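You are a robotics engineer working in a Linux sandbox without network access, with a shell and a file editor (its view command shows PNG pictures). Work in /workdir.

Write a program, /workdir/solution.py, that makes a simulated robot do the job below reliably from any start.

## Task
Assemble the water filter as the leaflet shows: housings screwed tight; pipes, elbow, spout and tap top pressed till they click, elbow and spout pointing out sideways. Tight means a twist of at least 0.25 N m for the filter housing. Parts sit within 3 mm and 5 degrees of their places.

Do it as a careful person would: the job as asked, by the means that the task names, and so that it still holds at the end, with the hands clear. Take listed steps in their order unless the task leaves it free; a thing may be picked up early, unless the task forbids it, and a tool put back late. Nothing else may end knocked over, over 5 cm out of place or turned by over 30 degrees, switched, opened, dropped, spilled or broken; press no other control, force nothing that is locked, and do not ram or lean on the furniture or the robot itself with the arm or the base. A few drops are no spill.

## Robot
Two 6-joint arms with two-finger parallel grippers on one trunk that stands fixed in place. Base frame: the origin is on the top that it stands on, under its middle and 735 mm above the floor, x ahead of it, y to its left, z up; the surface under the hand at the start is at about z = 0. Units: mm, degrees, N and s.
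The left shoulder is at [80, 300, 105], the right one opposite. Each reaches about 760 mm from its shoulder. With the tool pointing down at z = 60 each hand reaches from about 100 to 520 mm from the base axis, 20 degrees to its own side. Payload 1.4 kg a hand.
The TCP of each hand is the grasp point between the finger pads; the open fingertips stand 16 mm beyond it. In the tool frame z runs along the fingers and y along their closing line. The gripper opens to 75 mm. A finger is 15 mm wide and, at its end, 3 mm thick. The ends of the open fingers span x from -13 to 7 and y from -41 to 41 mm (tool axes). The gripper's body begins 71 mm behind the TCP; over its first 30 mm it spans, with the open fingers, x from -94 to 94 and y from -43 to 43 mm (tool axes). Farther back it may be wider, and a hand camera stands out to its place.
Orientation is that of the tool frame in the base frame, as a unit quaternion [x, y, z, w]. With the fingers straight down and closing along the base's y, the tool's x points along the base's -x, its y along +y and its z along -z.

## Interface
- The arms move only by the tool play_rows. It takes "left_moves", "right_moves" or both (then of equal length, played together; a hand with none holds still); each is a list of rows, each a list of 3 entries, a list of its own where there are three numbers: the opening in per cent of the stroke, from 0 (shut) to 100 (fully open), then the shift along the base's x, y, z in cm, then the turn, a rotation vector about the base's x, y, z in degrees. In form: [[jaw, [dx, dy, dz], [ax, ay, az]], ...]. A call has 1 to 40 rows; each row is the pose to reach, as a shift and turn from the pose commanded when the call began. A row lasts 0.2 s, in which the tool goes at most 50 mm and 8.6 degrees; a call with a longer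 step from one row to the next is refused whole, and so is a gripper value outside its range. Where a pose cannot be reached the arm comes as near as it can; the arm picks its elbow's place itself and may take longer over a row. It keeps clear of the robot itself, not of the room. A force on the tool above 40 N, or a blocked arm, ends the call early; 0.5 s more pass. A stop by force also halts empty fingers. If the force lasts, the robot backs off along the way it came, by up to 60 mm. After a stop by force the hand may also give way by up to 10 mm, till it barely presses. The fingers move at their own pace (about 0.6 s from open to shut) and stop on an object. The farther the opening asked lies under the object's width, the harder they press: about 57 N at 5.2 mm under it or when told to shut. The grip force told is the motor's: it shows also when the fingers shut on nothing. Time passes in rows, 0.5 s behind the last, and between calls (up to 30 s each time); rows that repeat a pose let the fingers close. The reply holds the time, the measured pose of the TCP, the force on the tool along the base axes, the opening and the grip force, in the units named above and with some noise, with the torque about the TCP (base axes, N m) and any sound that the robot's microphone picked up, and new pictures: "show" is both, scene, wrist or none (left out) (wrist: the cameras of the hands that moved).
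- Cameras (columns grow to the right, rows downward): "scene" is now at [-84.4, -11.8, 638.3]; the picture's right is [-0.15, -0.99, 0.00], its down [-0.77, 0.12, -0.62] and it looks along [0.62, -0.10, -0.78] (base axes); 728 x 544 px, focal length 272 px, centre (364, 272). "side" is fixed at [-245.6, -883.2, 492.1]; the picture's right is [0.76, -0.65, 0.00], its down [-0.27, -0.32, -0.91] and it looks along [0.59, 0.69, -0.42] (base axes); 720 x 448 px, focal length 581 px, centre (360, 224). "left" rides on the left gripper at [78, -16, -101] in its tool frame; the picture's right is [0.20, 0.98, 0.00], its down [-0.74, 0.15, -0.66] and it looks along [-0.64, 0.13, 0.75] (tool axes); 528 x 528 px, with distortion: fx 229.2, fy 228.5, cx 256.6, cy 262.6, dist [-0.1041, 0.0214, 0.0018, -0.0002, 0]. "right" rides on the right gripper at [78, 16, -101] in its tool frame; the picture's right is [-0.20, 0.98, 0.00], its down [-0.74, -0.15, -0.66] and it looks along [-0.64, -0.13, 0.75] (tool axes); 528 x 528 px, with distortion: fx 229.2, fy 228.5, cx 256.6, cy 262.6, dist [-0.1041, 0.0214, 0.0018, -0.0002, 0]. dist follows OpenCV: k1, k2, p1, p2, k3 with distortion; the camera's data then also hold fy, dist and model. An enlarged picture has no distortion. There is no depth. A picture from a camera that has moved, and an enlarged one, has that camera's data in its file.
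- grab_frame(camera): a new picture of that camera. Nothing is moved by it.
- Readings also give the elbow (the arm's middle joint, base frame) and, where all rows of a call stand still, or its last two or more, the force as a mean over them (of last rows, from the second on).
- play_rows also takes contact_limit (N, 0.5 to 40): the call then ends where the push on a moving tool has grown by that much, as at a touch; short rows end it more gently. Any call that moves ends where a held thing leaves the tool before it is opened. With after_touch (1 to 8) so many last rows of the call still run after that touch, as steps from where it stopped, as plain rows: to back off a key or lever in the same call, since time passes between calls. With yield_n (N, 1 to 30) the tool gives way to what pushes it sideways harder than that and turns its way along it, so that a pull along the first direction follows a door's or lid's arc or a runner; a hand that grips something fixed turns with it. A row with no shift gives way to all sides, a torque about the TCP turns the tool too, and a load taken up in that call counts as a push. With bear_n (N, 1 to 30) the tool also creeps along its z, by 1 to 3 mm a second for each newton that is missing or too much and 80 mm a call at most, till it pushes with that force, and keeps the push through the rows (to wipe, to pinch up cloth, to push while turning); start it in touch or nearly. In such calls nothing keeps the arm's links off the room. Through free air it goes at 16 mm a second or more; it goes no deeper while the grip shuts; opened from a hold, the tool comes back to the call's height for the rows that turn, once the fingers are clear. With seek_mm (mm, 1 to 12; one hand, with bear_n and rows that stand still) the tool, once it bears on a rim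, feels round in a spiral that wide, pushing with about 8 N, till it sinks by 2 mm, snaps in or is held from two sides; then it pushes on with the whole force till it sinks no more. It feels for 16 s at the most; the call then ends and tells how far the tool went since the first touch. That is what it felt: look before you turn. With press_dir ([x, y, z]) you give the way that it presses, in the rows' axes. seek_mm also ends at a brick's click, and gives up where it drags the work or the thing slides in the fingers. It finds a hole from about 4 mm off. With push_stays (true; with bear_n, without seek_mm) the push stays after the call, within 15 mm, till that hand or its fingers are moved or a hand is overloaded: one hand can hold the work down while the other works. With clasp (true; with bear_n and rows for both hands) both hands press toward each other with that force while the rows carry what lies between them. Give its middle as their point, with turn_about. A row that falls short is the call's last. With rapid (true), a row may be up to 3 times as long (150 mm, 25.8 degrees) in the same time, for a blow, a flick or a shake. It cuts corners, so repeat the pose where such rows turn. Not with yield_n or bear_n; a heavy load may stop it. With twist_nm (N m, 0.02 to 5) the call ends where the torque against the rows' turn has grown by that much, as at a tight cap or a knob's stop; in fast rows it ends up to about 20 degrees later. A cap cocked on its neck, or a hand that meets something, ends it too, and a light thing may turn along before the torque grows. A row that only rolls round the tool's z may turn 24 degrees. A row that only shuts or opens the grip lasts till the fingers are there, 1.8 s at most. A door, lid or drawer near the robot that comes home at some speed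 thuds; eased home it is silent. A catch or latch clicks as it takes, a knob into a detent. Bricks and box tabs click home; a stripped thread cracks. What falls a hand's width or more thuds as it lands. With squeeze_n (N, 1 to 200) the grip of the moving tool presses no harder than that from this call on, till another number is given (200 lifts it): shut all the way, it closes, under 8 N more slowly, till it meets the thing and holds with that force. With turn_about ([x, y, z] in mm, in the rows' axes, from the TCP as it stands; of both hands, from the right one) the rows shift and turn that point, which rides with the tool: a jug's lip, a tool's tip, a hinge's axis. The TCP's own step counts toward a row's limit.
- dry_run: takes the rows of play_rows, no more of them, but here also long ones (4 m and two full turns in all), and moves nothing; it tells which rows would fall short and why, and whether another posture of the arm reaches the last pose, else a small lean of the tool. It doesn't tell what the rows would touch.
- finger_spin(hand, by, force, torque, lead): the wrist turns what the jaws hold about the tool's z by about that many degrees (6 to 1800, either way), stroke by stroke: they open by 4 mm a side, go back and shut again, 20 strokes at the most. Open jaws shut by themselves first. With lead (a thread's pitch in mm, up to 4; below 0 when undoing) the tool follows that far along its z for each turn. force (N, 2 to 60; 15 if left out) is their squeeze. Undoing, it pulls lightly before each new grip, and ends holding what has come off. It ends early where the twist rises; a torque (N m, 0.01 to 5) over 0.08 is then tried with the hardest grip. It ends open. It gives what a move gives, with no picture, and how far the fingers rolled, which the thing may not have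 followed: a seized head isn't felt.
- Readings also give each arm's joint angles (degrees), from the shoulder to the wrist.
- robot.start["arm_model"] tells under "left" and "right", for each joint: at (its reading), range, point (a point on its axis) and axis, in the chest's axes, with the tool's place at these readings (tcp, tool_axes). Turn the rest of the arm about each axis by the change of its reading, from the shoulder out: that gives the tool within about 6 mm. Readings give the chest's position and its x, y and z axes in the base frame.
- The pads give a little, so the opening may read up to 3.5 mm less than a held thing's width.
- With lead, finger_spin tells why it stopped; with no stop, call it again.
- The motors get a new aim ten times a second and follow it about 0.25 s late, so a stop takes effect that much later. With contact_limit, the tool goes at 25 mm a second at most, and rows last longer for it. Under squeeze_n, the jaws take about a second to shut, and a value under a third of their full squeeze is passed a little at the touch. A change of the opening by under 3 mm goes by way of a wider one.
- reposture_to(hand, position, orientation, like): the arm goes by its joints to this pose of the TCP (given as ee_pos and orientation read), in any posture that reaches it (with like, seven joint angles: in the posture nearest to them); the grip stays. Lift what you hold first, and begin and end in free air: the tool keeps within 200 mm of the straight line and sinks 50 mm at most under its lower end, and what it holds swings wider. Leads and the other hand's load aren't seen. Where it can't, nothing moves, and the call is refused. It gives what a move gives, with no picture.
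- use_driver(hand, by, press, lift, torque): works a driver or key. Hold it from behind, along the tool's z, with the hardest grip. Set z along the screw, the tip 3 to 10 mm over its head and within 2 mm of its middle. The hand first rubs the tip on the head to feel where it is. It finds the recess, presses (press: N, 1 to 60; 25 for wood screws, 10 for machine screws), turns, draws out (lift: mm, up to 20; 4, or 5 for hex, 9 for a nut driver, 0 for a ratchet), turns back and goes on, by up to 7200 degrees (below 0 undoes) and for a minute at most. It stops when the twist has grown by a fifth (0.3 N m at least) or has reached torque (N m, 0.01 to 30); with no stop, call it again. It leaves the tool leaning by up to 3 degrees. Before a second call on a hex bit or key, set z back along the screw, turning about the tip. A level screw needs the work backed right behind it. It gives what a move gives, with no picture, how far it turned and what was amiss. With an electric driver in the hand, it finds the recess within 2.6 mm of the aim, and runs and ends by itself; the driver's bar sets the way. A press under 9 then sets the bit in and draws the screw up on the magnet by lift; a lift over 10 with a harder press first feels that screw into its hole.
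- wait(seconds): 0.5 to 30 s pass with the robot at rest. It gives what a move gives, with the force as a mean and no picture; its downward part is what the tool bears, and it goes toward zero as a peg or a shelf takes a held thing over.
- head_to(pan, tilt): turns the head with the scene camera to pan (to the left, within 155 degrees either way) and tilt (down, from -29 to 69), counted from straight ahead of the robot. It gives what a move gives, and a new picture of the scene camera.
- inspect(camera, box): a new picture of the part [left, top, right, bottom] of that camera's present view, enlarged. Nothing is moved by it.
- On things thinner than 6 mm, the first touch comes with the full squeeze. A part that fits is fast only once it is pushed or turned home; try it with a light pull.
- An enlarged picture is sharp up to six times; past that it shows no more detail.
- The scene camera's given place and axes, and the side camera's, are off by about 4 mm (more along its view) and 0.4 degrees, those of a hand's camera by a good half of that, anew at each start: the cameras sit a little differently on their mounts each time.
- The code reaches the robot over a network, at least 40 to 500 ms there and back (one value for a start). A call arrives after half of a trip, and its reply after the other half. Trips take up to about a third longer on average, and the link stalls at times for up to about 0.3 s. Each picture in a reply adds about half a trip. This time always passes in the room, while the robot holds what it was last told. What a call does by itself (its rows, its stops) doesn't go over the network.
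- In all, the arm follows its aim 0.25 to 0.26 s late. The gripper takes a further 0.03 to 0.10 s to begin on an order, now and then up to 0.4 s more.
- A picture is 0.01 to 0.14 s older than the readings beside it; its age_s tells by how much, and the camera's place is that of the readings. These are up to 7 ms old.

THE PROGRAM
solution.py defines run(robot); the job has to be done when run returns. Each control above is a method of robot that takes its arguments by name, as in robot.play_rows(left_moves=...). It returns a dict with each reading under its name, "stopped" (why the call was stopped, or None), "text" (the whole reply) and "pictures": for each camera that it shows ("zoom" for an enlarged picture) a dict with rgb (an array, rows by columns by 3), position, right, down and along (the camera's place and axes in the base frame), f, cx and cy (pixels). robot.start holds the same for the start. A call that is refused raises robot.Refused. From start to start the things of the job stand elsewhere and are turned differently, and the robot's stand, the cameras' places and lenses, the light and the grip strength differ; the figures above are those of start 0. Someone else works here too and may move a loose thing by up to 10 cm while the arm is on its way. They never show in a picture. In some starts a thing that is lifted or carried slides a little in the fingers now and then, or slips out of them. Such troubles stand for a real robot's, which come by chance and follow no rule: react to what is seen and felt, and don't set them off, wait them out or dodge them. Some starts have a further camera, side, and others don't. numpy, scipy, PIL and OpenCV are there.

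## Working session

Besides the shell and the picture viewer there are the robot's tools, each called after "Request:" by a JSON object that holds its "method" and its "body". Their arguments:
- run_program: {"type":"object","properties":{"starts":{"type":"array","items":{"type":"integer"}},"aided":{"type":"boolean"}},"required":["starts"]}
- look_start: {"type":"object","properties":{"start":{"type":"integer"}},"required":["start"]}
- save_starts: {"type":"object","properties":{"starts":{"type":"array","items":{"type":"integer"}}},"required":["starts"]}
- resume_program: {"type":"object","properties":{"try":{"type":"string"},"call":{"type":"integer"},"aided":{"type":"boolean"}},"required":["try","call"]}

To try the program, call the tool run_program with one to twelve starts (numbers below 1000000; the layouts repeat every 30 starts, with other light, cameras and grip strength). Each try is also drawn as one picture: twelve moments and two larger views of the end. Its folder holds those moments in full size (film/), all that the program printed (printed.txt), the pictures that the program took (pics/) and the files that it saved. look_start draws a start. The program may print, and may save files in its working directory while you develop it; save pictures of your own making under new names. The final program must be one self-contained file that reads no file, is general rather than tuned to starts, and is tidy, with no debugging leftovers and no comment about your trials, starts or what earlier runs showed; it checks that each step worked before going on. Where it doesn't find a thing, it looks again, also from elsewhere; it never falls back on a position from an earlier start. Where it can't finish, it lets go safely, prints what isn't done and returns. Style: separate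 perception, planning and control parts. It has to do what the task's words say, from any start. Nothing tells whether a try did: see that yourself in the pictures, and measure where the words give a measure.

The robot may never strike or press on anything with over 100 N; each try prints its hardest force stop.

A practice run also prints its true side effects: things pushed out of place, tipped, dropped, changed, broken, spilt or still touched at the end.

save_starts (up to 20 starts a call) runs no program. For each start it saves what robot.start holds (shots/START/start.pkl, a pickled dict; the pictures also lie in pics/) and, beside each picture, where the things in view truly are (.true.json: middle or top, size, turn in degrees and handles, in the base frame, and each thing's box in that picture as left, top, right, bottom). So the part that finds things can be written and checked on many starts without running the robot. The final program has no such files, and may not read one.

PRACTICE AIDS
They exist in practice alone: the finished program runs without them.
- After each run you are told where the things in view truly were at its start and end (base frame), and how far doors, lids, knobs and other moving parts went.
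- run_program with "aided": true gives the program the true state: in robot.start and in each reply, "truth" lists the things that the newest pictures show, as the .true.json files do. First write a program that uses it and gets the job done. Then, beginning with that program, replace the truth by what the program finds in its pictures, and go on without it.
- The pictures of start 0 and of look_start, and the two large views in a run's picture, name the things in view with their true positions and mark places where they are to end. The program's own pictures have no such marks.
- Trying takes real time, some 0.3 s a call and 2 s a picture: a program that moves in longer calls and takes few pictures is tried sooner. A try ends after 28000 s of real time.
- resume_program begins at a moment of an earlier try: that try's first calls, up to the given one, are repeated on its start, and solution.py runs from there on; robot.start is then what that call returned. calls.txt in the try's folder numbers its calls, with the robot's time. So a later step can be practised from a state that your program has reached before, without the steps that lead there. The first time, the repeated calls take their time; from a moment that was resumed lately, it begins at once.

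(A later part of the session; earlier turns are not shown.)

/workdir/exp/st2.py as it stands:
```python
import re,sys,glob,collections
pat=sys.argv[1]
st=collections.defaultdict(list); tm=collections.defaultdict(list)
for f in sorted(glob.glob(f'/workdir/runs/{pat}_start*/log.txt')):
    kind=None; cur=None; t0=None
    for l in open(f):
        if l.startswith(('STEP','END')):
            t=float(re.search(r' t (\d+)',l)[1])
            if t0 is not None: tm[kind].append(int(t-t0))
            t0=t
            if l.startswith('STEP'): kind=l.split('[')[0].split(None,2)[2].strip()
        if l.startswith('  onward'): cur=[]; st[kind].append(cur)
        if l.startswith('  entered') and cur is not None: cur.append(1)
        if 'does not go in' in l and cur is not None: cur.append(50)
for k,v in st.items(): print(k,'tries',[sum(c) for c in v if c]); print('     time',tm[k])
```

```bash
cd /workdir && python3 exp/st2.py 019 && for s in 10 11 12 16 18 19 1 4 13 14 17; do echo "== $s"; awk '/STEP 16/{p=1} /STEP 17/{p=0} p' runs/019_start$s/log.txt | grep -E "TROUBLE|FAILED|LOST|TURNED|Traceback|Error|entered" | cut -c1-150 | head -24; done
```

```text
seal ring tries [1, 1, 3, 1, 1, 1, 1, 1, 1, 2, 1, 1, 1, 1, 1, 1, 1, 1, 1, 2, 2, 1, 1, 1, 1, 1, 1, 1, 1, 1, 1, 1, 1, 1, 2, 1, 1, 1, 1]
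     time [37, 33, 82, 43, 34, 34, 45, 81, 44, 58, 37, 99, 46, 55, 47, 43, 35, 32, 355, 58, 169, 41, 78, 42, 33, 30, 34, 49, 38, 36, 54, 64, 38, 44, 45, 65]
white sediment cartridge tries [1, 1, 1, 1, 1, 1, 1, 1, 1, 1, 1, 57, 1]
     time [40, 35, 43, 65, 52, 50, 79, 42, 37, 72, 41, 253]
black carbon cartridge tries [1, 2, 1, 1, 1, 1, 1, 1, 1, 1, 1, 1]
     time [33, 48, 39, 66, 74, 37, 45, 28, 36, 71, 41, 44]
orange resin cartridge tries [1, 1, 1, 1, 57, 1, 1, 1, 1, 1, 1, 1, 4]
     time [36, 31, 53, 31, 225, 68, 40, 32, 31, 38, 55, 202]
top guide tries [2, 1, 1, 2, 1, 1, 1, 1, 1, 2, 1, 1, 2, 1, 1, 1, 1, 4, 1, 4, 1, 1, 1, 1, 1, 1, 1, 2, 1, 1, 1, 1, 1, 1, 1, 1]
     time [54, 29, 31, 45, 24, 29, 46, 37, 38, 53, 31, 46, 73, 34, 39, 35, 31, 116, 224, 42, 43, 26, 32, 42, 72, 107, 327, 59, 34, 35, 50, 77, 88, 44, 37, 181]
housing tries [1, 1, 1, 1, 1, 1, 1, 1, 1, 1, 1, 1, 1, 1, 1, 1, 1, 1, 1, 1, 1, 1, 57, 1, 1, 1, 1, 1, 1, 2, 1, 2, 1, 1, 1, 1, 1, 1]
     time [198, 185, 196, 186, 183, 202, 228, 245, 240, 201, 210, 239, 216, 221, 253, 217, 242, 271, 537, 368, 395, 203, 373, 224, 199, 193, 203, 214, 306, 284, 214, 230, 237, 251, 237, 522]
link pipe tries [1, 2, 1, 1, 1, 1, 2, 1, 1, 1, 1, 1, 1, 1, 1, 1, 1, 1, 1, 1, 1, 1, 2, 2, 1]
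     time [252, 135, 45, 92, 44, 93, 87, 54, 45, 52, 45, 43, 78, 39, 45, 56, 37, 56, 51, 63, 73, 64, 69, 72]
elbow tries [2, 1, 1, 1, 1, 1, 1, 1, 1, 1, 1, 1, 6, 1, 1, 1, 1, 1, 1, 1, 1, 1, 6, 1]
     time [395, 248, 128, 458, 134, 114, 64, 301, 199, 302, 249, 268]
trim ring tries [1, 1, 1, 1, 1, 1, 1, 1, 1, 1, 1, 1]
     time [33, 40, 43, 38, 48, 42, 114, 305, 39, 33, 44]
tap top tries [3, 1, 1, 1, 1, 2, 1, 1, 1, 1]
     time [94, 36, 57, 130, 54, 71, 38, 40, 50, 47]
spout tries [1, 1, 7]
     time [208, 257, 272, 237, 246, 108, 230, 251, 288, 350, 147]
== 10
 TROUBLE there is no way to bring the spout to its place [call 674 t 1474 cpu 180 mem 404]
 TROUBLE there is no way to bring the spout to its place [call 689 t 1495 cpu 184 mem 404]
 TROUBLE there is no way to bring the spout to its place [call 704 t 1513 cpu 187 mem 404]
 TROUBLE there is no way to bring the spout to its place [call 719 t 1531 cpu 191 mem 404]
 TROUBLE there is no way to bring the spout to its place [call 734 t 1548 cpu 195 mem 404]
 TROUBLE there is no way to bring the spout to its place [call 749 t 1568 cpu 198 mem 404]
 TROUBLE there is no way to bring the spout to its place [call 764 t 1586 cpu 201 mem 404]
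 TROUBLE there is no way to bring the spout to its place [call 779 t 1603 cpu 205 mem 404]
 TROUBLE there is no way to bring the spout to its place [call 794 t 1621 cpu 208 mem 404]
 TROUBLE there is no way to bring the spout to its place [call 809 t 1637 cpu 212 mem 404]
 TROUBLE there is no way to bring the spout to its place [call 824 t 1652 cpu 215 mem 404]
 TROUBLE there is no way to bring the spout to its place [call 839 t 1666 cpu 218 mem 404]
 TROUBLE there is no way to bring the spout to its place [call 854 t 1681 cpu 222 mem 404]
 TROUBLE there is no way to bring the spout to its place [call 869 t 1699 cpu 225 mem 404]
FAILED 16
== 11
 TROUBLE there is no way to bring the spout to its place [call 667 t 1665 cpu 139 mem 398]
 TROUBLE there is no way to bring the spout to its place [call 682 t 1684 cpu 142 mem 398]
 TROUBLE there is no way to bring the spout to its place [call 697 t 1702 cpu 144 mem 398]
 TROUBLE there is no way to bring the spout to its place [call 712 t 1723 cpu 147 mem 398]
 TROUBLE there is no way to bring the spout to its place [call 727 t 1742 cpu 150 mem 398]
 TROUBLE there is no way to bring the spout to its place [call 742 t 1762 cpu 153 mem 398]
 TROUBLE there is no way to bring the spout to its place [call 757 t 1783 cpu 156 mem 398]
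 TROUBLE there is no way to bring the spout to its place [call 772 t 1801 cpu 158 mem 398]
 TROUBLE there is no way to bring the spout to its place [call 787 t 1821 cpu 161 mem 398]
 TROUBLE there is no way to bring the spout to its place [call 802 t 1839 cpu 164 mem 398]
 TROUBLE there is no way to bring the spout to its place [call 817 t 1858 cpu 166 mem 398]
 TROUBLE there is no way to bring the spout to its place [call 832 t 1880 cpu 169 mem 398]
 TROUBLE there is no way to bring the spout to its place [call 847 t 1899 cpu 172 mem 398]
 TROUBLE there is no way to bring the spout to its place [call 862 t 1920 cpu 175 mem 398]
FAILED 16
== 12
 TROUBLE there is no way to bring the spout to its place [call 942 t 2089 cpu 236 mem 395]
 TROUBLE there is no way to bring the spout to its place [call 958 t 2110 cpu 239 mem 395]
 TROUBLE there is no way to bring the spout to its place [call 973 t 2126 cpu 242 mem 395]
 TROUBLE there is no way to bring the spout to its place [call 988 t 2140 cpu 245 mem 395]
 TROUBLE there is no way to bring the spout to its place [call 1005 t 2160 cpu 249 mem 395]
 TROUBLE there is no way to bring the spout to its place [call 1020 t 2176 cpu 253 mem 395]
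 TROUBLE there is no way to bring the spout to its place [call 1035 t 2188 cpu 255 mem 395]
 TROUBLE there is no way to bring the spout to its place [call 1050 t 2204 cpu 258 mem 395]
 TROUBLE there is no way to bring the spout to its place [call 1065 t 2221 cpu 261 mem 395]
 TROUBLE there is no way to bring the spout to its place [call 1080 t 2236 cpu 264 mem 395]
 TROUBLE there is no way to bring the spout to its place [call 1095 t 2250 cpu 267 mem 395]
 TROUBLE there is no way to bring the spout to its place [call 1112 t 2272 cpu 272 mem 395]
 TROUBLE there is no way to bring the spout to its place [call 1127 t 2287 cpu 275 mem 395]
 TROUBLE there is no way to bring the spout to its place [call 1144 t 2309 cpu 279 mem 395]
FAILED 16
== 16
 TROUBLE there is no way to bring the spout to its place [call 926 t 1813 cpu 193 mem 397]
 TROUBLE there is no way to bring the spout to its place [call 941 t 1825 cpu 196 mem 397]
 TROUBLE there is no way to bring the spout to its place [call 956 t 1837 cpu 199 mem 397]
 TROUBLE there is no way to bring the spout to its place [call 972 t 1852 cpu 201 mem 397]
 TROUBLE there is no way to bring the spout to its place [call 988 t 1870 cpu 204 mem 397]
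 TROUBLE there is no way to bring the spout to its place [call 1003 t 1883 cpu 207 mem 397]
 TROUBLE there is no way to bring the spout to its place [call 1018 t 1896 cpu 209 mem 397]
 TROUBLE there is no way to bring the spout to its place [call 1034 t 1914 cpu 212 mem 397]
 TROUBLE there is no way to bring the spout to its place [call 1050 t 1932 cpu 215 mem 397]
 TROUBLE there is no way to bring the spout to its place [call 1065 t 1950 cpu 218 mem 397]
 TROUBLE there is no way to bring the spout to its place [call 1080 t 1966 cpu 220 mem 397]
 TROUBLE there is no way to bring the spout to its place [call 1095 t 1980 cpu 223 mem 397]
 TROUBLE there is no way to bring the spout to its place [call 1111 t 2002 cpu 225 mem 397]
 TROUBLE there is no way to bring the spout to its place [call 1127 t 2021 cpu 228 mem 397]
FAILED 16
== 18
 TROUBLE there is no way to bring the spout to its place [call 796 t 1833 cpu 168 mem 397]
 TROUBLE there is no way to bring the spout to its place [call 811 t 1853 cpu 171 mem 397]
 TROUBLE there is no way to bring the spout to its place [call 826 t 1876 cpu 173 mem 397]
 TROUBLE there is no way to bring the spout to its place [call 841 t 1896 cpu 176 mem 397]
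 TROUBLE there is no way to bring the spout to its place [call 856 t 1914 cpu 179 mem 397]
 TROUBLE there is no way to bring the spout to its place [call 871 t 1935 cpu 181 mem 397]
 TROUBLE there is no way to bring the spout to its place [call 886 t 1957 cpu 184 mem 397]
 TROUBLE there is no way to bring the spout to its place [call 901 t 1977 cpu 187 mem 397]
 TROUBLE there is no way to bring the spout to its place [call 916 t 1998 cpu 189 mem 397]
 TROUBLE there is no way to bring the spout to its place [call 931 t 2020 cpu 192 mem 397]
 TROUBLE there is no way to bring the spout to its place [call 946 t 2042 cpu 195 mem 397]
 TROUBLE there is no way to bring the spout to its place [call 961 t 2065 cpu 197 mem 397]
 TROUBLE there is no way to bring the spout to its place [call 976 t 2085 cpu 200 mem 397]
 TROUBLE there is no way to bring the spout to its place [call 991 t 2106 cpu 203 mem 397]
FAILED 16
== 19
 TROUBLE there is no way to bring the spout to its place [call 707 t 1756 cpu 172 mem 395]
 TROUBLE there is no way to bring the spout to its place [call 722 t 1781 cpu 174 mem 395]
 TROUBLE there is no way to bring the spout to its place [call 737 t 1806 cpu 177 mem 395]
 TROUBLE there is no way to bring the spout to its place [call 754 t 1830 cpu 181 mem 395]
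 TROUBLE there is no way to bring the spout to its place [call 769 t 1855 cpu 184 mem 395]
 TROUBLE there is no way to bring the spout to its place [call 784 t 1880 cpu 187 mem 395]
 TROUBLE there is no way to bring the spout to its place [call 799 t 1901 cpu 189 mem 395]
 TROUBLE there is no way to bring the spout to its place [call 819 t 1945 cpu 202 mem 395]
 TROUBLE there is no way to bring the spout to its place [call 835 t 1974 cpu 205 mem 395]
 TROUBLE there is no way to bring the spout to its place [call 853 t 2012 cpu 217 mem 395]
 TROUBLE there is no way to bring the spout to its place [call 868 t 2032 cpu 220 mem 395]
 TROUBLE there is no way to bring the spout to its place [call 883 t 2052 cpu 223 mem 395]
 TROUBLE there is no way to bring the spout to its place [call 898 t 2071 cpu 225 mem 395]
 TROUBLE there is no way to bring the spout to its place [call 913 t 2090 cpu 228 mem 395]
FAILED 16
== 1
 TROUBLE there is no way to bring the spout to its place [call 857 t 1914 cpu 327 mem 395]
 TROUBLE there is no way to bring the spout to its place [call 872 t 1930 cpu 330 mem 395]
 TROUBLE there is no way to bring the spout to its place [call 887 t 1945 cpu 333 mem 395]
 TROUBLE there is no way to bring the spout to its place [call 902 t 1959 cpu 336 mem 395]
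 TROUBLE there is no way to bring the spout to its place [call 917 t 1973 cpu 338 mem 395]
 TROUBLE there is no way to bring the spout to its place [call 932 t 1986 cpu 342 mem 395]
 TROUBLE there is no way to bring the spout to its place [call 947 t 2002 cpu 345 mem 395]
 TROUBLE there is no way to bring the spout to its place [call 962 t 2014 cpu 347 mem 395]
 TROUBLE there is no way to bring the spout to its place [call 977 t 2029 cpu 350 mem 395]
 TROUBLE there is no way to bring the spout to its place [call 992 t 2042 cpu 352 mem 395]
 TROUBLE there is no way to bring the spout to its place [call 1007 t 2058 cpu 355 mem 395]
 TROUBLE there is no way to bring the spout to its place [call 1022 t 2074 cpu 358 mem 395]
 TROUBLE there is no way to bring the spout to its place [call 1037 t 2090 cpu 361 mem 395]
 TROUBLE there is no way to bring the spout to its place [call 1052 t 2104 cpu 363 mem 395]
FAILED 16
== 4
 TROUBLE there is no way to bring the spout to its place [call 1162 t 2535 cpu 309 mem 397]
 TROUBLE the spout cannot be brought to its place [call 1181 t 2561 cpu 312 mem 397]
 TROUBLE the spout is not where it was [call 1200 t 2596 cpu 320 mem 397]
FAILED 16
== 13
 TROUBLE the right arm was stopped: stopped in row 1 (right hand): the held thing left the tool; the commanded pose is now the measured one [call 777 
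  LOST spout 0.00
 TROUBLE the spout does not come to stand over its place [call 805 t 1832 cpu 152 mem 407]
 TROUBLE the spout does not come to stand over its place [call 826 t 1859 cpu 154 mem 407]
 TROUBLE there is no way to bring the spout to its place [call 854 t 1907 cpu 157 mem 407]
  entered [-0.32 0.46 7.88] of 14.00
  TURNED spout 0.52 0.98 -0.65 -2.32 #269
  TURNED spout 0.50 1.00 -0.05 -0.28 #270
== 14
  entered [-0.22 0.23 10.6] of 14.00
  TURNED spout 0.50 0.98 0.37 0.83 #213
  TURNED spout 0.51 1.00 0.35 2.49 #214
== 17
 TROUBLE the right arm was stopped: stopped in row 20 (right hand): the held thing left the tool; the commanded pose is now the measured one [call 107
  LOST spout 0.10
 TROUBLE there is no way to bring the spout to its place [call 1103 t 2200 cpu 356 mem 395]
  entered [0.19 0.84 13.8] of 14.00
  entered [-0.72 1.97 15.9] of 14.00
  entered [-1.87 4.06 17.0] of 14.00
  entered [-3.65 6.31 17.0] of 14.00
  entered [-3.09 3.50 16.5] of 14.00
  entered [-3.86 4.71 17.0] of 14.00
  entered [-0.27 -0.28 14.8] of 14.00
  TURNED spout 0.61 1.00 -1.02 -6.12 #425
```

```bash
cd /workdir && cat src/s60_grasps.py
```

```text
from s50_calibration import *  #DEV

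# ======================================================================================
# PLANNING, GRASPS: how a part can be held, and by which route it gets to its place.
# Costs are pure numbers; putting a part down and taking it anew costs REGRASP.
# ======================================================================================

NEVER = 1e3
REGRASP = 7.0
PLAY = 13.0
LIFT = 38.0
SPINS = 24
PARKED = np.array([0.0, -28.0, 68.0, 50.0, 0.0, 0.0]) * DEG
# The fingertips may brush the table: plans take their spheres to be this much higher over it than they are.
BRUSH = 2.8 * FINGERTIPS


def opening_for(width):
    return np.minimum(width + PLAY, FULL_OPENING)


def pinches(kind):
    """Tool poses (part frame) that put a grip line between the pads, with the widths, the lengths held,
    and whether it is only the pads' corner that holds it."""
    small = kind.shape.reach < 40
    angles = np.arange(0, 360, 7.5 if small else 15.0) * DEG
    for a, b, half, closing in kind.grips:
        a, b = (np.array([0.0, 0.0, p]) if np.isscalar(p) else np.array(p, float) for p in (a, b))
        axis, length = unit(b - a), norm(b - a)
        if closing is not None:
            closings = [closing, -closing]
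        elif kind.is_round:
            closings = [EY]
        else:
            closings = turn(2, np.arange(0, 360, 15 if kind is PIPE else 30) * DEG)[:, :3, 0] @ frame_along(axis).T
        stops = [length / 2] if length < 15 else np.linspace(5.0, length - 5.0, 2 + int(length / 32))
        pads = [(max(-4.0, (FINGER_FRONT + finger_back(z)) / 2), z) for z in ((14.5, 12.0, 8.0) if length < 15 else (12.0, 4.0))]
        pads += [(3.8, 13.6), (-6.2, 13.6)] * (kind in (RING, TRIM))
        line = a + np.arange(0.25, length, 0.5)[:, None] * axis
        for y, stop, (pad_x, pad_z) in itertools.product(closings, stops, pads):
            z = -np.outer(np.cos(angles), axis) + np.outer(np.sin(angles), np.cross(y, axis))
            T = pose(np.stack([np.cross(y, z), np.tile(y, (len(z), 1)), z], -1), a + stop * axis) @ shift(x=-pad_x, z=-pad_z)
            x, _, deep = np.moveaxis(apply(inverse(T), line), -1, 0)
            held = ((np.abs(deep) < FINGER_TIP - 0.8) & (x < FINGER_FRONT - 1.2) & (x > finger_back(deep) + 1.2)).sum(1) / 2
            yield T[held > 1.4], np.full((held > 1.4).sum(), 2.0 * half), held[held > 1.4], abs(pad_x + 1.2) > 4.5


class Grasps:
    """Ways to hold a part: T (tool in the part's frame), width, cost, and how far the hand backs off to be clear."""

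    def __init__(self, T, width, cost, back):
        self.T, self.width, self.cost, self.back = T, width, cost, back

    def __len__(self):
        return len(self.T)

    def subset(self, keep):
        return Grasps(self.T[keep], self.width[keep], self.cost[keep], self.back[keep])

    def plus(self, T, width, back):
        return Grasps(np.r_[self.T, [T]], np.r_[self.width, width], np.r_[self.cost, 0.0], np.r_[self.back, back])


@functools.lru_cache(maxsize=None)
def grasps_of(kind, hand):
    lots = [(T, width, held, np.full(len(T), 1.5 * by_corner)) for T, width, held, by_corner in pinches(kind)]
    T, width, held, extra = (np.concatenate(v) for v in zip(*lots))
    body = Obstacles([kind.body])
    lever = norm(np.cross(T[:, :3, 1], apply(T, np.array([0.0, 0.0, 8.0])) - kind.shape.skin.mean(0)))
    grasps = Grasps(T, width, 14.0 / (held + 2.0) + lever / (20.0 + 2.0 * held) + 8.0 / width + extra, np.full(len(T), NEVER))

    def gaps(some, opening, back):
        points = apply(some.T @ shift(z=-back), hand_points(hand, opening))
        return body.gaps(points, HAND[:, 3] + (HAND[:, 2] < -30) * HAND[:, 5]).min(1)

    grasps = grasps.subset(gaps(grasps, grasps.width, 0.0) > -1.0)
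    for back in np.arange(0.0, 100.0, 9.0):
        todo = np.nonzero(grasps.back == NEVER)[0]
        some = grasps.subset(todo)
        gap = gaps(some, opening_for(some.width), back)
        grasps.back[todo] = np.where(gap < 3.0, np.inf, np.where((gap > 13.0) & (back > 20.0), back, NEVER))
    return grasps.subset(grasps.back < NEVER)


def reach_cost(margin):
    """From the room that the joints have left."""
    return np.where(margin > 2.5 * DEG, 2.5 * ramp(margin, 14 * DEG, 2.5 * DEG) ** 2, NEVER)


class Surroundings:
    """What one arm, and the part that it holds, must keep clear of. slack eases the margins, in mm and in degrees.
    more: further solids."""

    def __init__(self, world, arms, hand, without=(), slack=0.0, more=()):
        self.hand, self.arm, self.world, self.slack = hand, arms[hand].kinematics(), world, np.array([slack, min(slack, 3.0)])
        neighbour = arm_solid(other(hand), arms[other(hand)].q)
        self.all = Obstacles(world.obstacles(without).solids + [neighbour, *more])
        self.body = Obstacles(s.grown(-4.0) if isinstance(s, Rods) else s for s in ROBOT_SOLIDS + [neighbour])
        self.floors, self.things = Obstacles(world.floors), Obstacles(s for s in self.all.solids if s not in world.floors)
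        self.strays = Obstacles(world.fixed + [part.solid() for part in world.loose() if part not in without])
        self.tall = Obstacles(part.solid() for part in world.standing(without)
                              if part.kind is HOUSING or (part.kind in CARTRIDGES and part.place is None))

    def eased(self, millimetres, degrees):
        twin = copy.copy(self)
        twin.slack = self.slack + (millimetres, degrees)
        return twin

    def solve(self, tools):
        q, margin = self.arm.solve(tools)
        return q, margin + self.slack[1] * DEG

    def shunned_cost(self, tools):
        cost = np.zeros(len(tools))
        for T in self.world.shunned:
            alike = np.einsum("nij,ij->n", tools[:, :3, :3], T[:3, :3]) > 1.0 + 2.0 * math.cos(25 * DEG)
            cost += 5.0 * (alike & (norm(tools[:, :3, 3] - T[:3, 3]) < 25.0))
        return cost

    def hand_gaps(self, tools, opening):
        points, radii = apply(tools, hand_points(self.hand, opening)), HAND[:, 3] + HAND[:, 5]
        gaps = np.minimum(self.things.gaps(points, radii), self.floors.gaps(points + BRUSH[:, None] * EZ, radii))
        return np.minimum(gaps, self.body.gaps(points, HAND[:, 3] + SELF_MARGINS)).min(-1) + self.slack[0]

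    def above_floor(self, tool, opening):
        """A pose of the tool, raised if need be till the hand no more than touches the table, and whether it was."""
        gap = self.floors.gaps(apply(tool, hand_points(self.hand, opening)), HAND[:, 3]).min()
        return lifted(tool, np.clip(-0.5 - gap, 0.0, 8.0) * EZ), gap < 1.0

    def arm_gaps(self, q):
        """The room round the arm, and between the hand and the arm's own upper link."""
        frames = self.arm.frames(q)
        points = arm_points(frames)
        gaps = np.minimum(self.all.gaps(points, ARM[:, 4]), self.body.gaps(points, ARM[:, 4] + 15.0)).min(-1)
        own = apply(inverse(frames[1]) @ frames[6], hand_points(self.hand, 50.0)[HAND_SAMPLE])
        return np.minimum(gaps, UPPER_ARM.gaps(own, (HAND[:, 3] + SELF_MARGINS)[HAND_SAMPLE]).min(-1)) + 2.0 * self.slack[0]

    def blind_cost(self, tools, points):
        """For tall things that stand between the hand's camera and points."""
        eyes = apply(tools, CAMERA_AT[self.hand])
        sight = eyes[:, None] + np.linspace(0.0, 0.85, 8)[:, None] * (points - eyes)[:, None]
        return 4.0 * ramp(self.tall.gaps(sight).min(-1), 14.0, -4.0)


UPPER_ARM = Obstacles([Rods.of([rod(-25, 264, 28, ANY)])])


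class Options:
    """The ways in which one hand can take or leave a part at one station. A candidate is a grasp with a pose of
    the part. Its cost is hopeful until it has been checked against the surroundings.
    rise: the way out of the station. leeway: how far above the station the part may be let go."""

    def __init__(self, around, kind, grasps, station, poses, ids, extra=0.0, rise=LIFT * EZ, seated=False, leeway=0.0):
        self.around, self.kind, self.grasps, self.station, self.rise, self.seated = around, kind, grasps, station, rise, seated
        tools = station @ poses @ grasps.T[ids]
        q, margin = around.solve(tools)
        stretch = ramp(norm(tools[:, :2, 3] - ARM_FOOT[around.hand][:2]), 380.0, 700.0)
        cost = reach_cost(margin) + extra + 2.0 * stretch + around.shunned_cost(tools)
        self.kept = np.nonzero(cost < NEVER)[0]
        self.poses, self.ids, self.q, self.cost = poses, ids[self.kept], q[self.kept].astype(np.float32), cost[self.kept]
        self.checked, self.leeway = np.zeros(len(self.ids), bool), leeway

    def part_pose(self, k):
        return self.station @ self.poses[self.kept[k]]

    def tool(self, k):
        return self.part_pose(k) @ self.grasps.T[self.ids[k]]

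    def by_grasp(self):
        costs = np.full(len(self.grasps), NEVER, np.float32)
        np.minimum.at(costs, self.ids, self.cost)
        return costs

    def best_for(self, grasp):
        return int(np.where(self.ids == grasp, self.cost, np.inf).argmin())

    def check(self, other_costs, count=60):
        """Checks the most promising candidates: the hand open on its way in, and shut while it raises the part."""
        total = np.where(self.checked, np.inf, self.cost + other_costs[self.ids])
        some = np.argsort(total)[:count]
        some = some[~self.checked[some]]
        self.checked[some] = True
        around, tools, grasps = self.around, self.tool(some), self.grasps.subset(self.ids[some])
        rises = self.rise * np.linspace(0.0, 1.0, 2 + int(norm(self.rise) / 30))[1:, None]
        keys = np.stack([lifted(tools, self.leeway * EZ) @ shift(z=-grasps.back * share) for share in (0.0, 0.4, 1.0)]
                        + [lifted(tools, rise) for rise in rises])
        q, margin = around.solve(keys)
        margin = np.where(np.abs(q - q[0]).max((0, 2)) < 70 * DEG, margin, 0.0)
        self.cost[some] += np.maximum(reach_cost(margin[[2, -1]].min(0) + 1.0 * DEG) - reach_cost(margin[0]), 0.0)
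        fine = self.cost[some] < NEVER
        some, keys, q, width = some[fine], keys[:, fine], q[:, fine], grasps.width[fine]
        shut = np.r_[keys[:1], keys[3:]]
        gaps = np.minimum(around.hand_gaps(keys[:3], opening_for(width)).min(0), around.hand_gaps(shut, width).min(0))
        gaps = np.minimum(gaps, around.arm_gaps(q[[0, 2, -1]]).min(0) - 5.0)
        hulls = apply(self.part_pose(some), self.kind.hull) + np.r_[np.zeros((1, 3)), rises[:1] / 2, rises][:, None, None]
        carried = (around.strays if self.seated else around.all).gaps(hulls, far=5.0)
        scraped = (np.minimum(carried[0], 0.0) - carried[1:]).max((0, 2)) > 2.0
        self.cost[some] += np.where((gaps < -0.5) | scraped, NEVER, 2.5 * ramp(gaps, 5.0, -0.5) ** 2)
        self.cost[some] += around.blind_cost(keys[0], self.part_pose(some)[:, :3, 3])


def every_way(kind, grasps, spins=SPINS):
    """All pairs of a grasp and a move that leaves the part looking the same."""
    equals = kind.equals(spins)
    return np.repeat(equals, len(grasps), 0), np.tile(np.arange(len(grasps)), len(equals))


def floor_gaps(hand, tools, width):
    """How far the open hand stays above z = 0."""
    heights = (hand_points(hand, opening_for(width)) @ tools[:, 2, :3, None])[..., 0] + tools[:, 2, 3:]
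    return (heights + BRUSH - HAND[:, 3] - HAND[:, 5]).min(1)


def set_on_floor(kind, T):
    return lifted(T, -apply(T, kind.corners)[..., 2].min(-1)[..., None] * EZ)


@functools.lru_cache(maxsize=None)
def resting_poses(kind):
    return [set_on_floor(kind, rest @ pose(position=-kind.shape.middle)) for rest in kind.rests]


def floor_ways(kind, hand, grasps, rest, leaving):
    """The ways to take a part that rests on z = 0, or to leave it there; it may then be let go leaning
    by half the angle that would tip it over. Returns the part's poses, the grasps and extra costs."""
    equals, ids = every_way(kind, grasps, 12 if abs(rest[2, 2]) < 0.9 else SPINS)
    poses = rest @ equals
    tools = poses @ grasps.T[ids]
    likely = (tools[:, 2, 2] < -0.1) & (np.abs(tools[:, 2, 1]) < 0.55)
    poses, ids, tools = poses[likely], ids[likely], tools[likely]
    extra = np.where(floor_gaps(hand, tools, grasps.width[ids]) > 0.0, 0.0, NEVER)
    skin = apply(rest, kind.shape.skin)
    feet, heading = skin[skin[:, 2] < 1.2] - skin.mean(0), unit(tools[:, :3, 2] * (1, 1, 0) + 1e-9 * EX)
    tipping = np.arctan2((feet @ -heading.T).max(0), skin[:, 2].mean())
    for lean in np.array([5.0, 11.0, 18.0, 26.0, 34.0]) * DEG if leaving else ():
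        some = np.nonzero((extra == NEVER) & (lean < 0.55 * tipping))[0]
        if len(some):
            tilts = pose(Rotation.from_rotvec(np.cross(heading[some], -EZ) * lean).as_matrix())
            leaning = set_on_floor(kind, tilts @ poses[some])
            fine = floor_gaps(hand, leaning @ grasps.T[ids[some]], grasps.width[ids[some]]) > 1.0
            poses[some[fine]], extra[some[fine]] = leaning[fine], 0.5 + 3.0 * lean / tipping[some[fine]]
    fine = extra < NEVER
    return poses[fine], ids[fine], extra[fine]


def free_spots(world, kind, without):
    """Level places with room round them, spread over the reach of both arms."""
    x, y = np.meshgrid(np.arange(130.0, 520.0, 15.0), world.board[1, 3] + np.arange(-570.0, 571.0, 15.0))
    cells = np.stack([x.ravel(), y.ravel(), np.zeros(x.size)], 1)
    cells[:, 2] = world.floor(cells)
    radius = kind.shape.reach + 6.0
    level = (world.floor(cells[:, None] + radius * circle(np.eye(3), 12)) == cells[:, 2:]).all(1)
    cells = cells[level & (np.abs(cells[:, 1] - world.board[1, 3]) < TABLE_HALF_WIDTH - radius - 30.0)]
    things = Obstacles(solid for solid in world.obstacles(without).solids if solid not in world.floors)
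    room = things.gaps(cells + 6.0 * EZ, radius, far=45.0)
    headroom = things.gaps(cells + 110.0 * EZ, far=130.0)
    spots = []
    for aim in ((330, 0), (210, 0), (430, 0), (320, 140), (320, -140), (340, 320), (340, -320), (260, 480), (260, -480)):
        score = np.where(room > 8.0, room + 0.4 * headroom, -NEVER) - 0.5 * norm(cells[:, :2] - aim)
        if len(score) and score.max() > -40.0 and all(norm(cells[score.argmax()] - spot) > 45.0 for spot in spots):
            spots.append(cells[score.argmax()])
    return spots


def seating_cost(hand, kind, tools, place):
    """Seating is easier where the camera looks down on the place, but past a long part, and the hand pushes straight."""
    camera, axis = apply(tools, CAMERA_AT[hand]) - place[:3, 3], place[:3, 2]
    blind = ramp(unit(camera) @ axis, 0.55, 0.1) + 1.5 * ramp(norm(np.cross(camera, axis)), 65.0, 25.0) * (kind.shape.reach > 45.0)
    return 3.0 * blind + (1.0 + tools[:, :3, 2] @ axis) * (3.0 if kind.finish == "click" else 1.0)


def overhang_cost(hand, kind, grasps, slack):
    """Fingertips that reach down beside a pin would land on the rim of its hole."""
    tips = apply(grasps.T, hand_points(hand, grasps.width)[:, FINGERTIPS])[..., 2] - HAND[FINGERTIPS, 3]
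    room = tips.min(1) + kind.leeway - kind.entry
    return np.where(room > 1.0 - 0.7 * slack, 1.5 * ramp(room, 4.0, 1.0), NEVER) * kind.pinned


class Leg:
    """One carry: a hand takes the part by a grasp and leaves it at a station."""

    def __init__(self, grasp, take, leave, cost, final):
        self.hand, self.cost, self.final, self.slack = leave.around.hand, cost, final, leave.around.slack[0]
        self.T, self.width, self.back = leave.grasps.T[grasp], leave.grasps.width[grasp], leave.grasps.back[grasp]
        k = leave.best_for(grasp)
        self.target, self.rise, self.seated = leave.part_pose(k), leave.rise, leave.seated
        if take is not None:
            self.source, self.lift = take.part_pose(take.best_for(grasp)), take.rise


class Router:
    """Finds the cheapest route for a part: straight to its place, or by way of stops at which it is taken anew.
    Without a place, any stop is the goal. holding: (hand, grasp, width, back) if the part is in a hand."""

    def __init__(self, world, arms, part, place, holding=None, ignoring=(), favour=None, slack=0.0):
        self.world, self.part, self.kind, self.place = world, part, part.kind, place
        self.around = {hand: Surroundings(world, arms, hand, [part, *ignoring], slack) for hand in HANDS}
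        self.grasps = {hand: grasps_of(part.kind, hand) for hand in HANDS}
        self.first, self.last, self.stops, self.start = {}, {}, [], {}
        if holding:
            self.grasps[holding[0]] = self.grasps[holding[0]].plus(*holding[1:])
        for hand, grasps in self.grasps.items():
            self.start[hand] = np.full(len(grasps), NEVER, np.float32)
            if holding:
                self.start[hand][-1] = 0.0 if hand == holding[0] else NEVER
            else:
                self.first[hand] = self.first_options(hand, favour)
            if place is not None:
                self.last[hand] = self.seat_options(hand, place)

    def first_options(self, hand, favour):
        """favour: (hand, joints) from which the part has already been looked at."""
        kind, grasps, T = self.kind, self.grasps[hand], self.part.T
        poses, ids = every_way(kind, grasps)
        likely = (T[2, :3] @ (poses[:, :3, :3] @ grasps.T[ids, :3, 2:3]))[:, 0] < 0.3
        socketed = T[2, 2] > 0.9 and (self.world.base_solids()[0].distance(T[None, :3, 3])[0] < 12.0
                                      or self.world.socket_under(self.part) is not None)
        options = Options(self.around[hand].eased(1.0, 0.0), kind, grasps, T, poses[likely], ids[likely], seated=socketed,
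                          rise=max(LIFT, socketed * (kind.hover + 20.0 * (kind is SPOUT))) * EZ)
        if favour:
            options.cost += 2.5 * (ramp(np.abs(options.q - favour[1]).max(1), 0.15, 0.7) if hand == favour[0] else 1.0)
        return options

    def seat_options(self, hand, place):
        kind, grasps, around = self.kind, self.grasps[hand], self.around[hand]
        poses, ids = every_way(kind, grasps)
        extra = seating_cost(hand, kind, place @ poses @ grasps.T[ids], place) + overhang_cost(hand, kind, grasps, around.slack[0])[ids]
        return Options(around, kind, grasps, place, poses, ids, extra, kind.hover * place[:3, 2], True, kind.leeway)

    def add_stops(self):
        """A stop is (options for leaving, options for taking), each for both hands."""
        kind, spots = self.kind, free_spots(self.world, self.kind, [self.part] * (self.place is not None))
        arounds = [self.around, {hand: around.eased(0.0, -4.0) for hand, around in self.around.items()}]
        for rest, shaky in zip(resting_poses(kind), kind.shaky):
            ways = [{hand: floor_ways(kind, hand, self.grasps[hand], rest, leaving) for hand in HANDS} for leaving in (1, 0)]
            yaws = [0.0] if kind.is_round and abs(rest[2, 2]) > 0.9 else np.arange(12) * 30 * DEG
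            for spot, yaw in itertools.product(spots, yaws):
                station = pose(position=spot) @ turn(2, yaw)
                self.stops.append([{hand: Options(around[hand], kind, self.grasps[hand], station, *way[hand])
                                    for hand in HANDS} for way, around in zip(ways, arounds)])
                for options in self.stops[-1][0].values():
                    options.cost += shaky
        for socket in self.world.sockets(kind) if self.place is not None else []:
            if norm(socket[:3, 3] - self.place[:3, 3]) > 15.0 and set(self.world.intruders(kind, socket)) <= {self.part}:
                for yaw in [0.0] if kind is PIPE else np.arange(12) * 30 * DEG:
                    options = {hand: self.seat_options(hand, socket @ turn(2, yaw)) for hand in HANDS}
                    self.stops.append([options, options])

    def search(self, rounds):
        """The first leg of the cheapest route, checking only what the cheapest routes so far rely on."""
        tables = {(way, hand): np.array([stop[way][hand].by_grasp() for stop in self.stops]).reshape(-1, len(grasps))
                  for way in (0, 1) for hand, grasps in self.grasps.items()}
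        for _ in range(rounds):
            legs, cost = self.cheapest(tables)
            if cost >= NEVER:
                return None
            sound = True
            for hand, grasp, take, leave, before, after in legs:
                for (options, stop), way, rest in ((take, 1, after), (leave, 0, before)):
                    if options is not None and not options.checked[options.best_for(grasp)]:
                        options.check(rest)
                        sound = False
                        if stop is not None:
                            tables[way, hand][stop] = options.by_grasp()
                            tables[1 - way, hand][stop] = self.stops[stop][1 - way][hand].by_grasp()
            if sound:
                _, grasp, take, leave, _, _ = legs[0]
                return Leg(grasp, take[0], leave[0], cost, leave[1] is None)
        return None

    def cheapest(self, tables):
        """Dynamic programming backward from the place, over up to three stops."""
        last = {hand: self.last[hand].by_grasp() if self.last else np.full(len(self.grasps[hand]), NEVER) for hand in HANDS}
        holding, lying = [last], []
        for _ in range(3 if self.stops else 0):
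            takes = [(tables[1, hand] + self.grasps[hand].cost + holding[-1][hand]).min(1) for hand in HANDS]
            lying.append(REGRASP + np.min(takes, 0) * bool(self.last))
            holding.append({hand: np.minimum(last[hand], (tables[0, hand] + lying[-1][:, None]).min(0)) for hand in HANDS})
        takes = {hand: (self.first[hand].by_grasp() if self.first else self.start[hand]) + self.grasps[hand].cost for hand in HANDS}
        source, legs, cost = {hand: (self.first.get(hand), None) for hand in HANDS}, [], None
        while True:
            ahead = holding.pop()
            hand = min(HANDS, key=lambda h: (takes[h] + ahead[h]).min())
            grasp = int((takes[hand] + ahead[hand]).argmin())
            cost = float(takes[hand][grasp] + ahead[hand][grasp]) if cost is None else cost
            after = ahead[hand] + self.grasps[hand].cost
            if cost >= NEVER or last[hand][grasp] <= ahead[hand][grasp]:
                return legs + [(hand, grasp, source[hand], (self.last.get(hand), None), takes[hand], after)], cost
            stop = int((tables[0, hand][:, grasp] + lying.pop()).argmin())
            legs.append((hand, grasp, source[hand], (self.stops[stop][0][hand], stop), takes[hand], after))
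            if not self.last:
                return legs, cost
            takes = {h: tables[1, h][stop] + self.grasps[h].cost for h in HANDS}
            source = {h: (self.stops[stop][1][h], stop) for h in HANDS}

    def can_take(self):
        """Whether any grasp reaches the part where it lies."""
        for hand, options in self.first.items():
            while not options.checked.all() and not (options.cost[options.checked] < NEVER).any():
                options.check(self.grasps[hand].cost, 250)
        return any((options.cost[options.checked] < NEVER).any() for options in self.first.values())

    def set_down_anyhow(self, hand):
        """A leg that lets the held part go as low over a free spot as it can, in whatever attitude."""
        kind, grasps, steps = self.kind, self.grasps[hand], np.arange(12) * 30 * DEG
        tools = turn(2, steps)[:, None, None] @ turn(1, math.pi - steps[:6] / 2)[:, None] @ turn(2, steps)
        poses = set_on_floor(kind, tools.reshape(-1, 4, 4) @ inverse(grasps.T[-1]))
        poses[:, :2, 3] -= apply(poses, kind.shape.middle)[:, :2]
        poses[:, 2, 3] += 2.0 + np.maximum(4.0 - floor_gaps(hand, poses @ grasps.T[-1], np.full(len(poses), grasps.width[-1])), 0.0)
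        falls, legs = 0.2 * apply(poses, kind.shape.middle)[:, 2], []
        for spot in free_spots(self.world, kind, []):
            options = Options(self.around[hand], kind, grasps, pose(position=spot), poses, np.full(len(poses), -1), falls)
            options.check(np.zeros(len(grasps)), len(poses))
            if (options.cost < NEVER).any():
                legs.append(Leg(-1, None, options, options.cost.min(), False))
        return min(legs, key=lambda leg: leg.cost, default=None)

    def best(self):
        if self.first and not self.can_take():
            return None
        direct = self.search(120) if self.last else None
        if direct is not None and direct.cost < REGRASP + 6.0:
            return direct
        self.add_stops()
        return self.search(250) or direct


class Stroke:
    """The best way to turn a housing clockwise in one grip: the hand, and its poses in the housing's frame."""

    STEP = 7.5 * DEG

    def __init__(self, world, arms, part):
        self.cost, count = NEVER, round(2 * math.pi / self.STEP)
        spins = turn(2, -np.arange(count) * self.STEP)
        for hand in HANDS:
            around, grasps = Surroundings(world, arms, hand, [part]), grasps_of(part.kind, hand)
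            grasps = grasps.subset((grasps.T[:, 2, 2] < -0.2) & (grasps.T[:, 2, 3] > 80.0))
            for T, width, back in zip(grasps.T, grasps.width, grasps.back):
                tools = part.T @ spins @ T
                q, margin = around.arm.solve(tools)
                free, shunned = margin > 4.0 * DEG, around.shunned_cost(tools)
                if free.any():
                    gaps = np.minimum(around.hand_gaps(tools[free], FULL_OPENING), around.arm_gaps(q[free]) - 5.0)
                    free[free] = gaps > 0.5
                for first, length in runs(free & (np.abs(np.roll(q, -1, 0) - q).max(1) < 3.0 * self.STEP), 22):
                    some = (first + np.arange(length)) % count
                    cost = 40.0 / length + 2.0 * (1.0 + T[2, 2]) + np.mean(reach_cost(margin[some])) + shunned[some].max()
                    ways_out = tools[some[[0, length // 2, -1]]] @ shift(z=-back)
                    if (cost < self.cost and around.arm.solve(ways_out[0])[1] > 0.5 * DEG
                            and around.hand_gaps(ways_out, FULL_OPENING).min() > 0.0):
                        self.hand, self.cost, self.width, self.back = hand, cost, width, back
                        self.T, self.angle = spins[first] @ T, (length - 1) * self.STEP


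def recentred(frame, start, end):
    """A frame shifted most of the way toward the upright axis about which the tool has turned."""
    move = inverse(frame) @ end @ inverse(start) @ frame
    turning = np.eye(2) - move[:2, :2]
    centre = np.linalg.solve(turning.T @ turning + 0.8 * np.eye(2), turning.T @ apply(move, 100.0 * EZ)[:2])
    return frame @ shift(*np.clip(centre, -4.0, 4.0))


def runs(mask, longest):
    """The stretches of a cyclic mask, as first index and length, cut to a longest length."""
    twice = np.r_[mask, mask, False]
    lengths = [min(longest, int(twice[first:].argmin())) for first in range(len(mask))]
    return [(first, length) for first, length in enumerate(lengths) if length > 3]


def blockers(world, arms, part, place, slack):
    """The loose parts, nearest first, without which a part would have a route."""
    spots = [part.middle] + ([] if place is None else [place[:3, 3]])
    distance = lambda other: min(other.solid().distance(np.array(spots)))
    near = sorted((other for other in world.loose() if other is not part and distance(other) < 220.0), key=distance)
    has_route = lambda gone: gone and Router(world, arms, part, place, ignoring=gone, slack=slack).best() is not None
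    if not has_route(near):
        return []
    for other in near[::-1]:
        fewer = [kept for kept in near if kept is not other]
        near = fewer if has_route(fewer) else near
    return near
```

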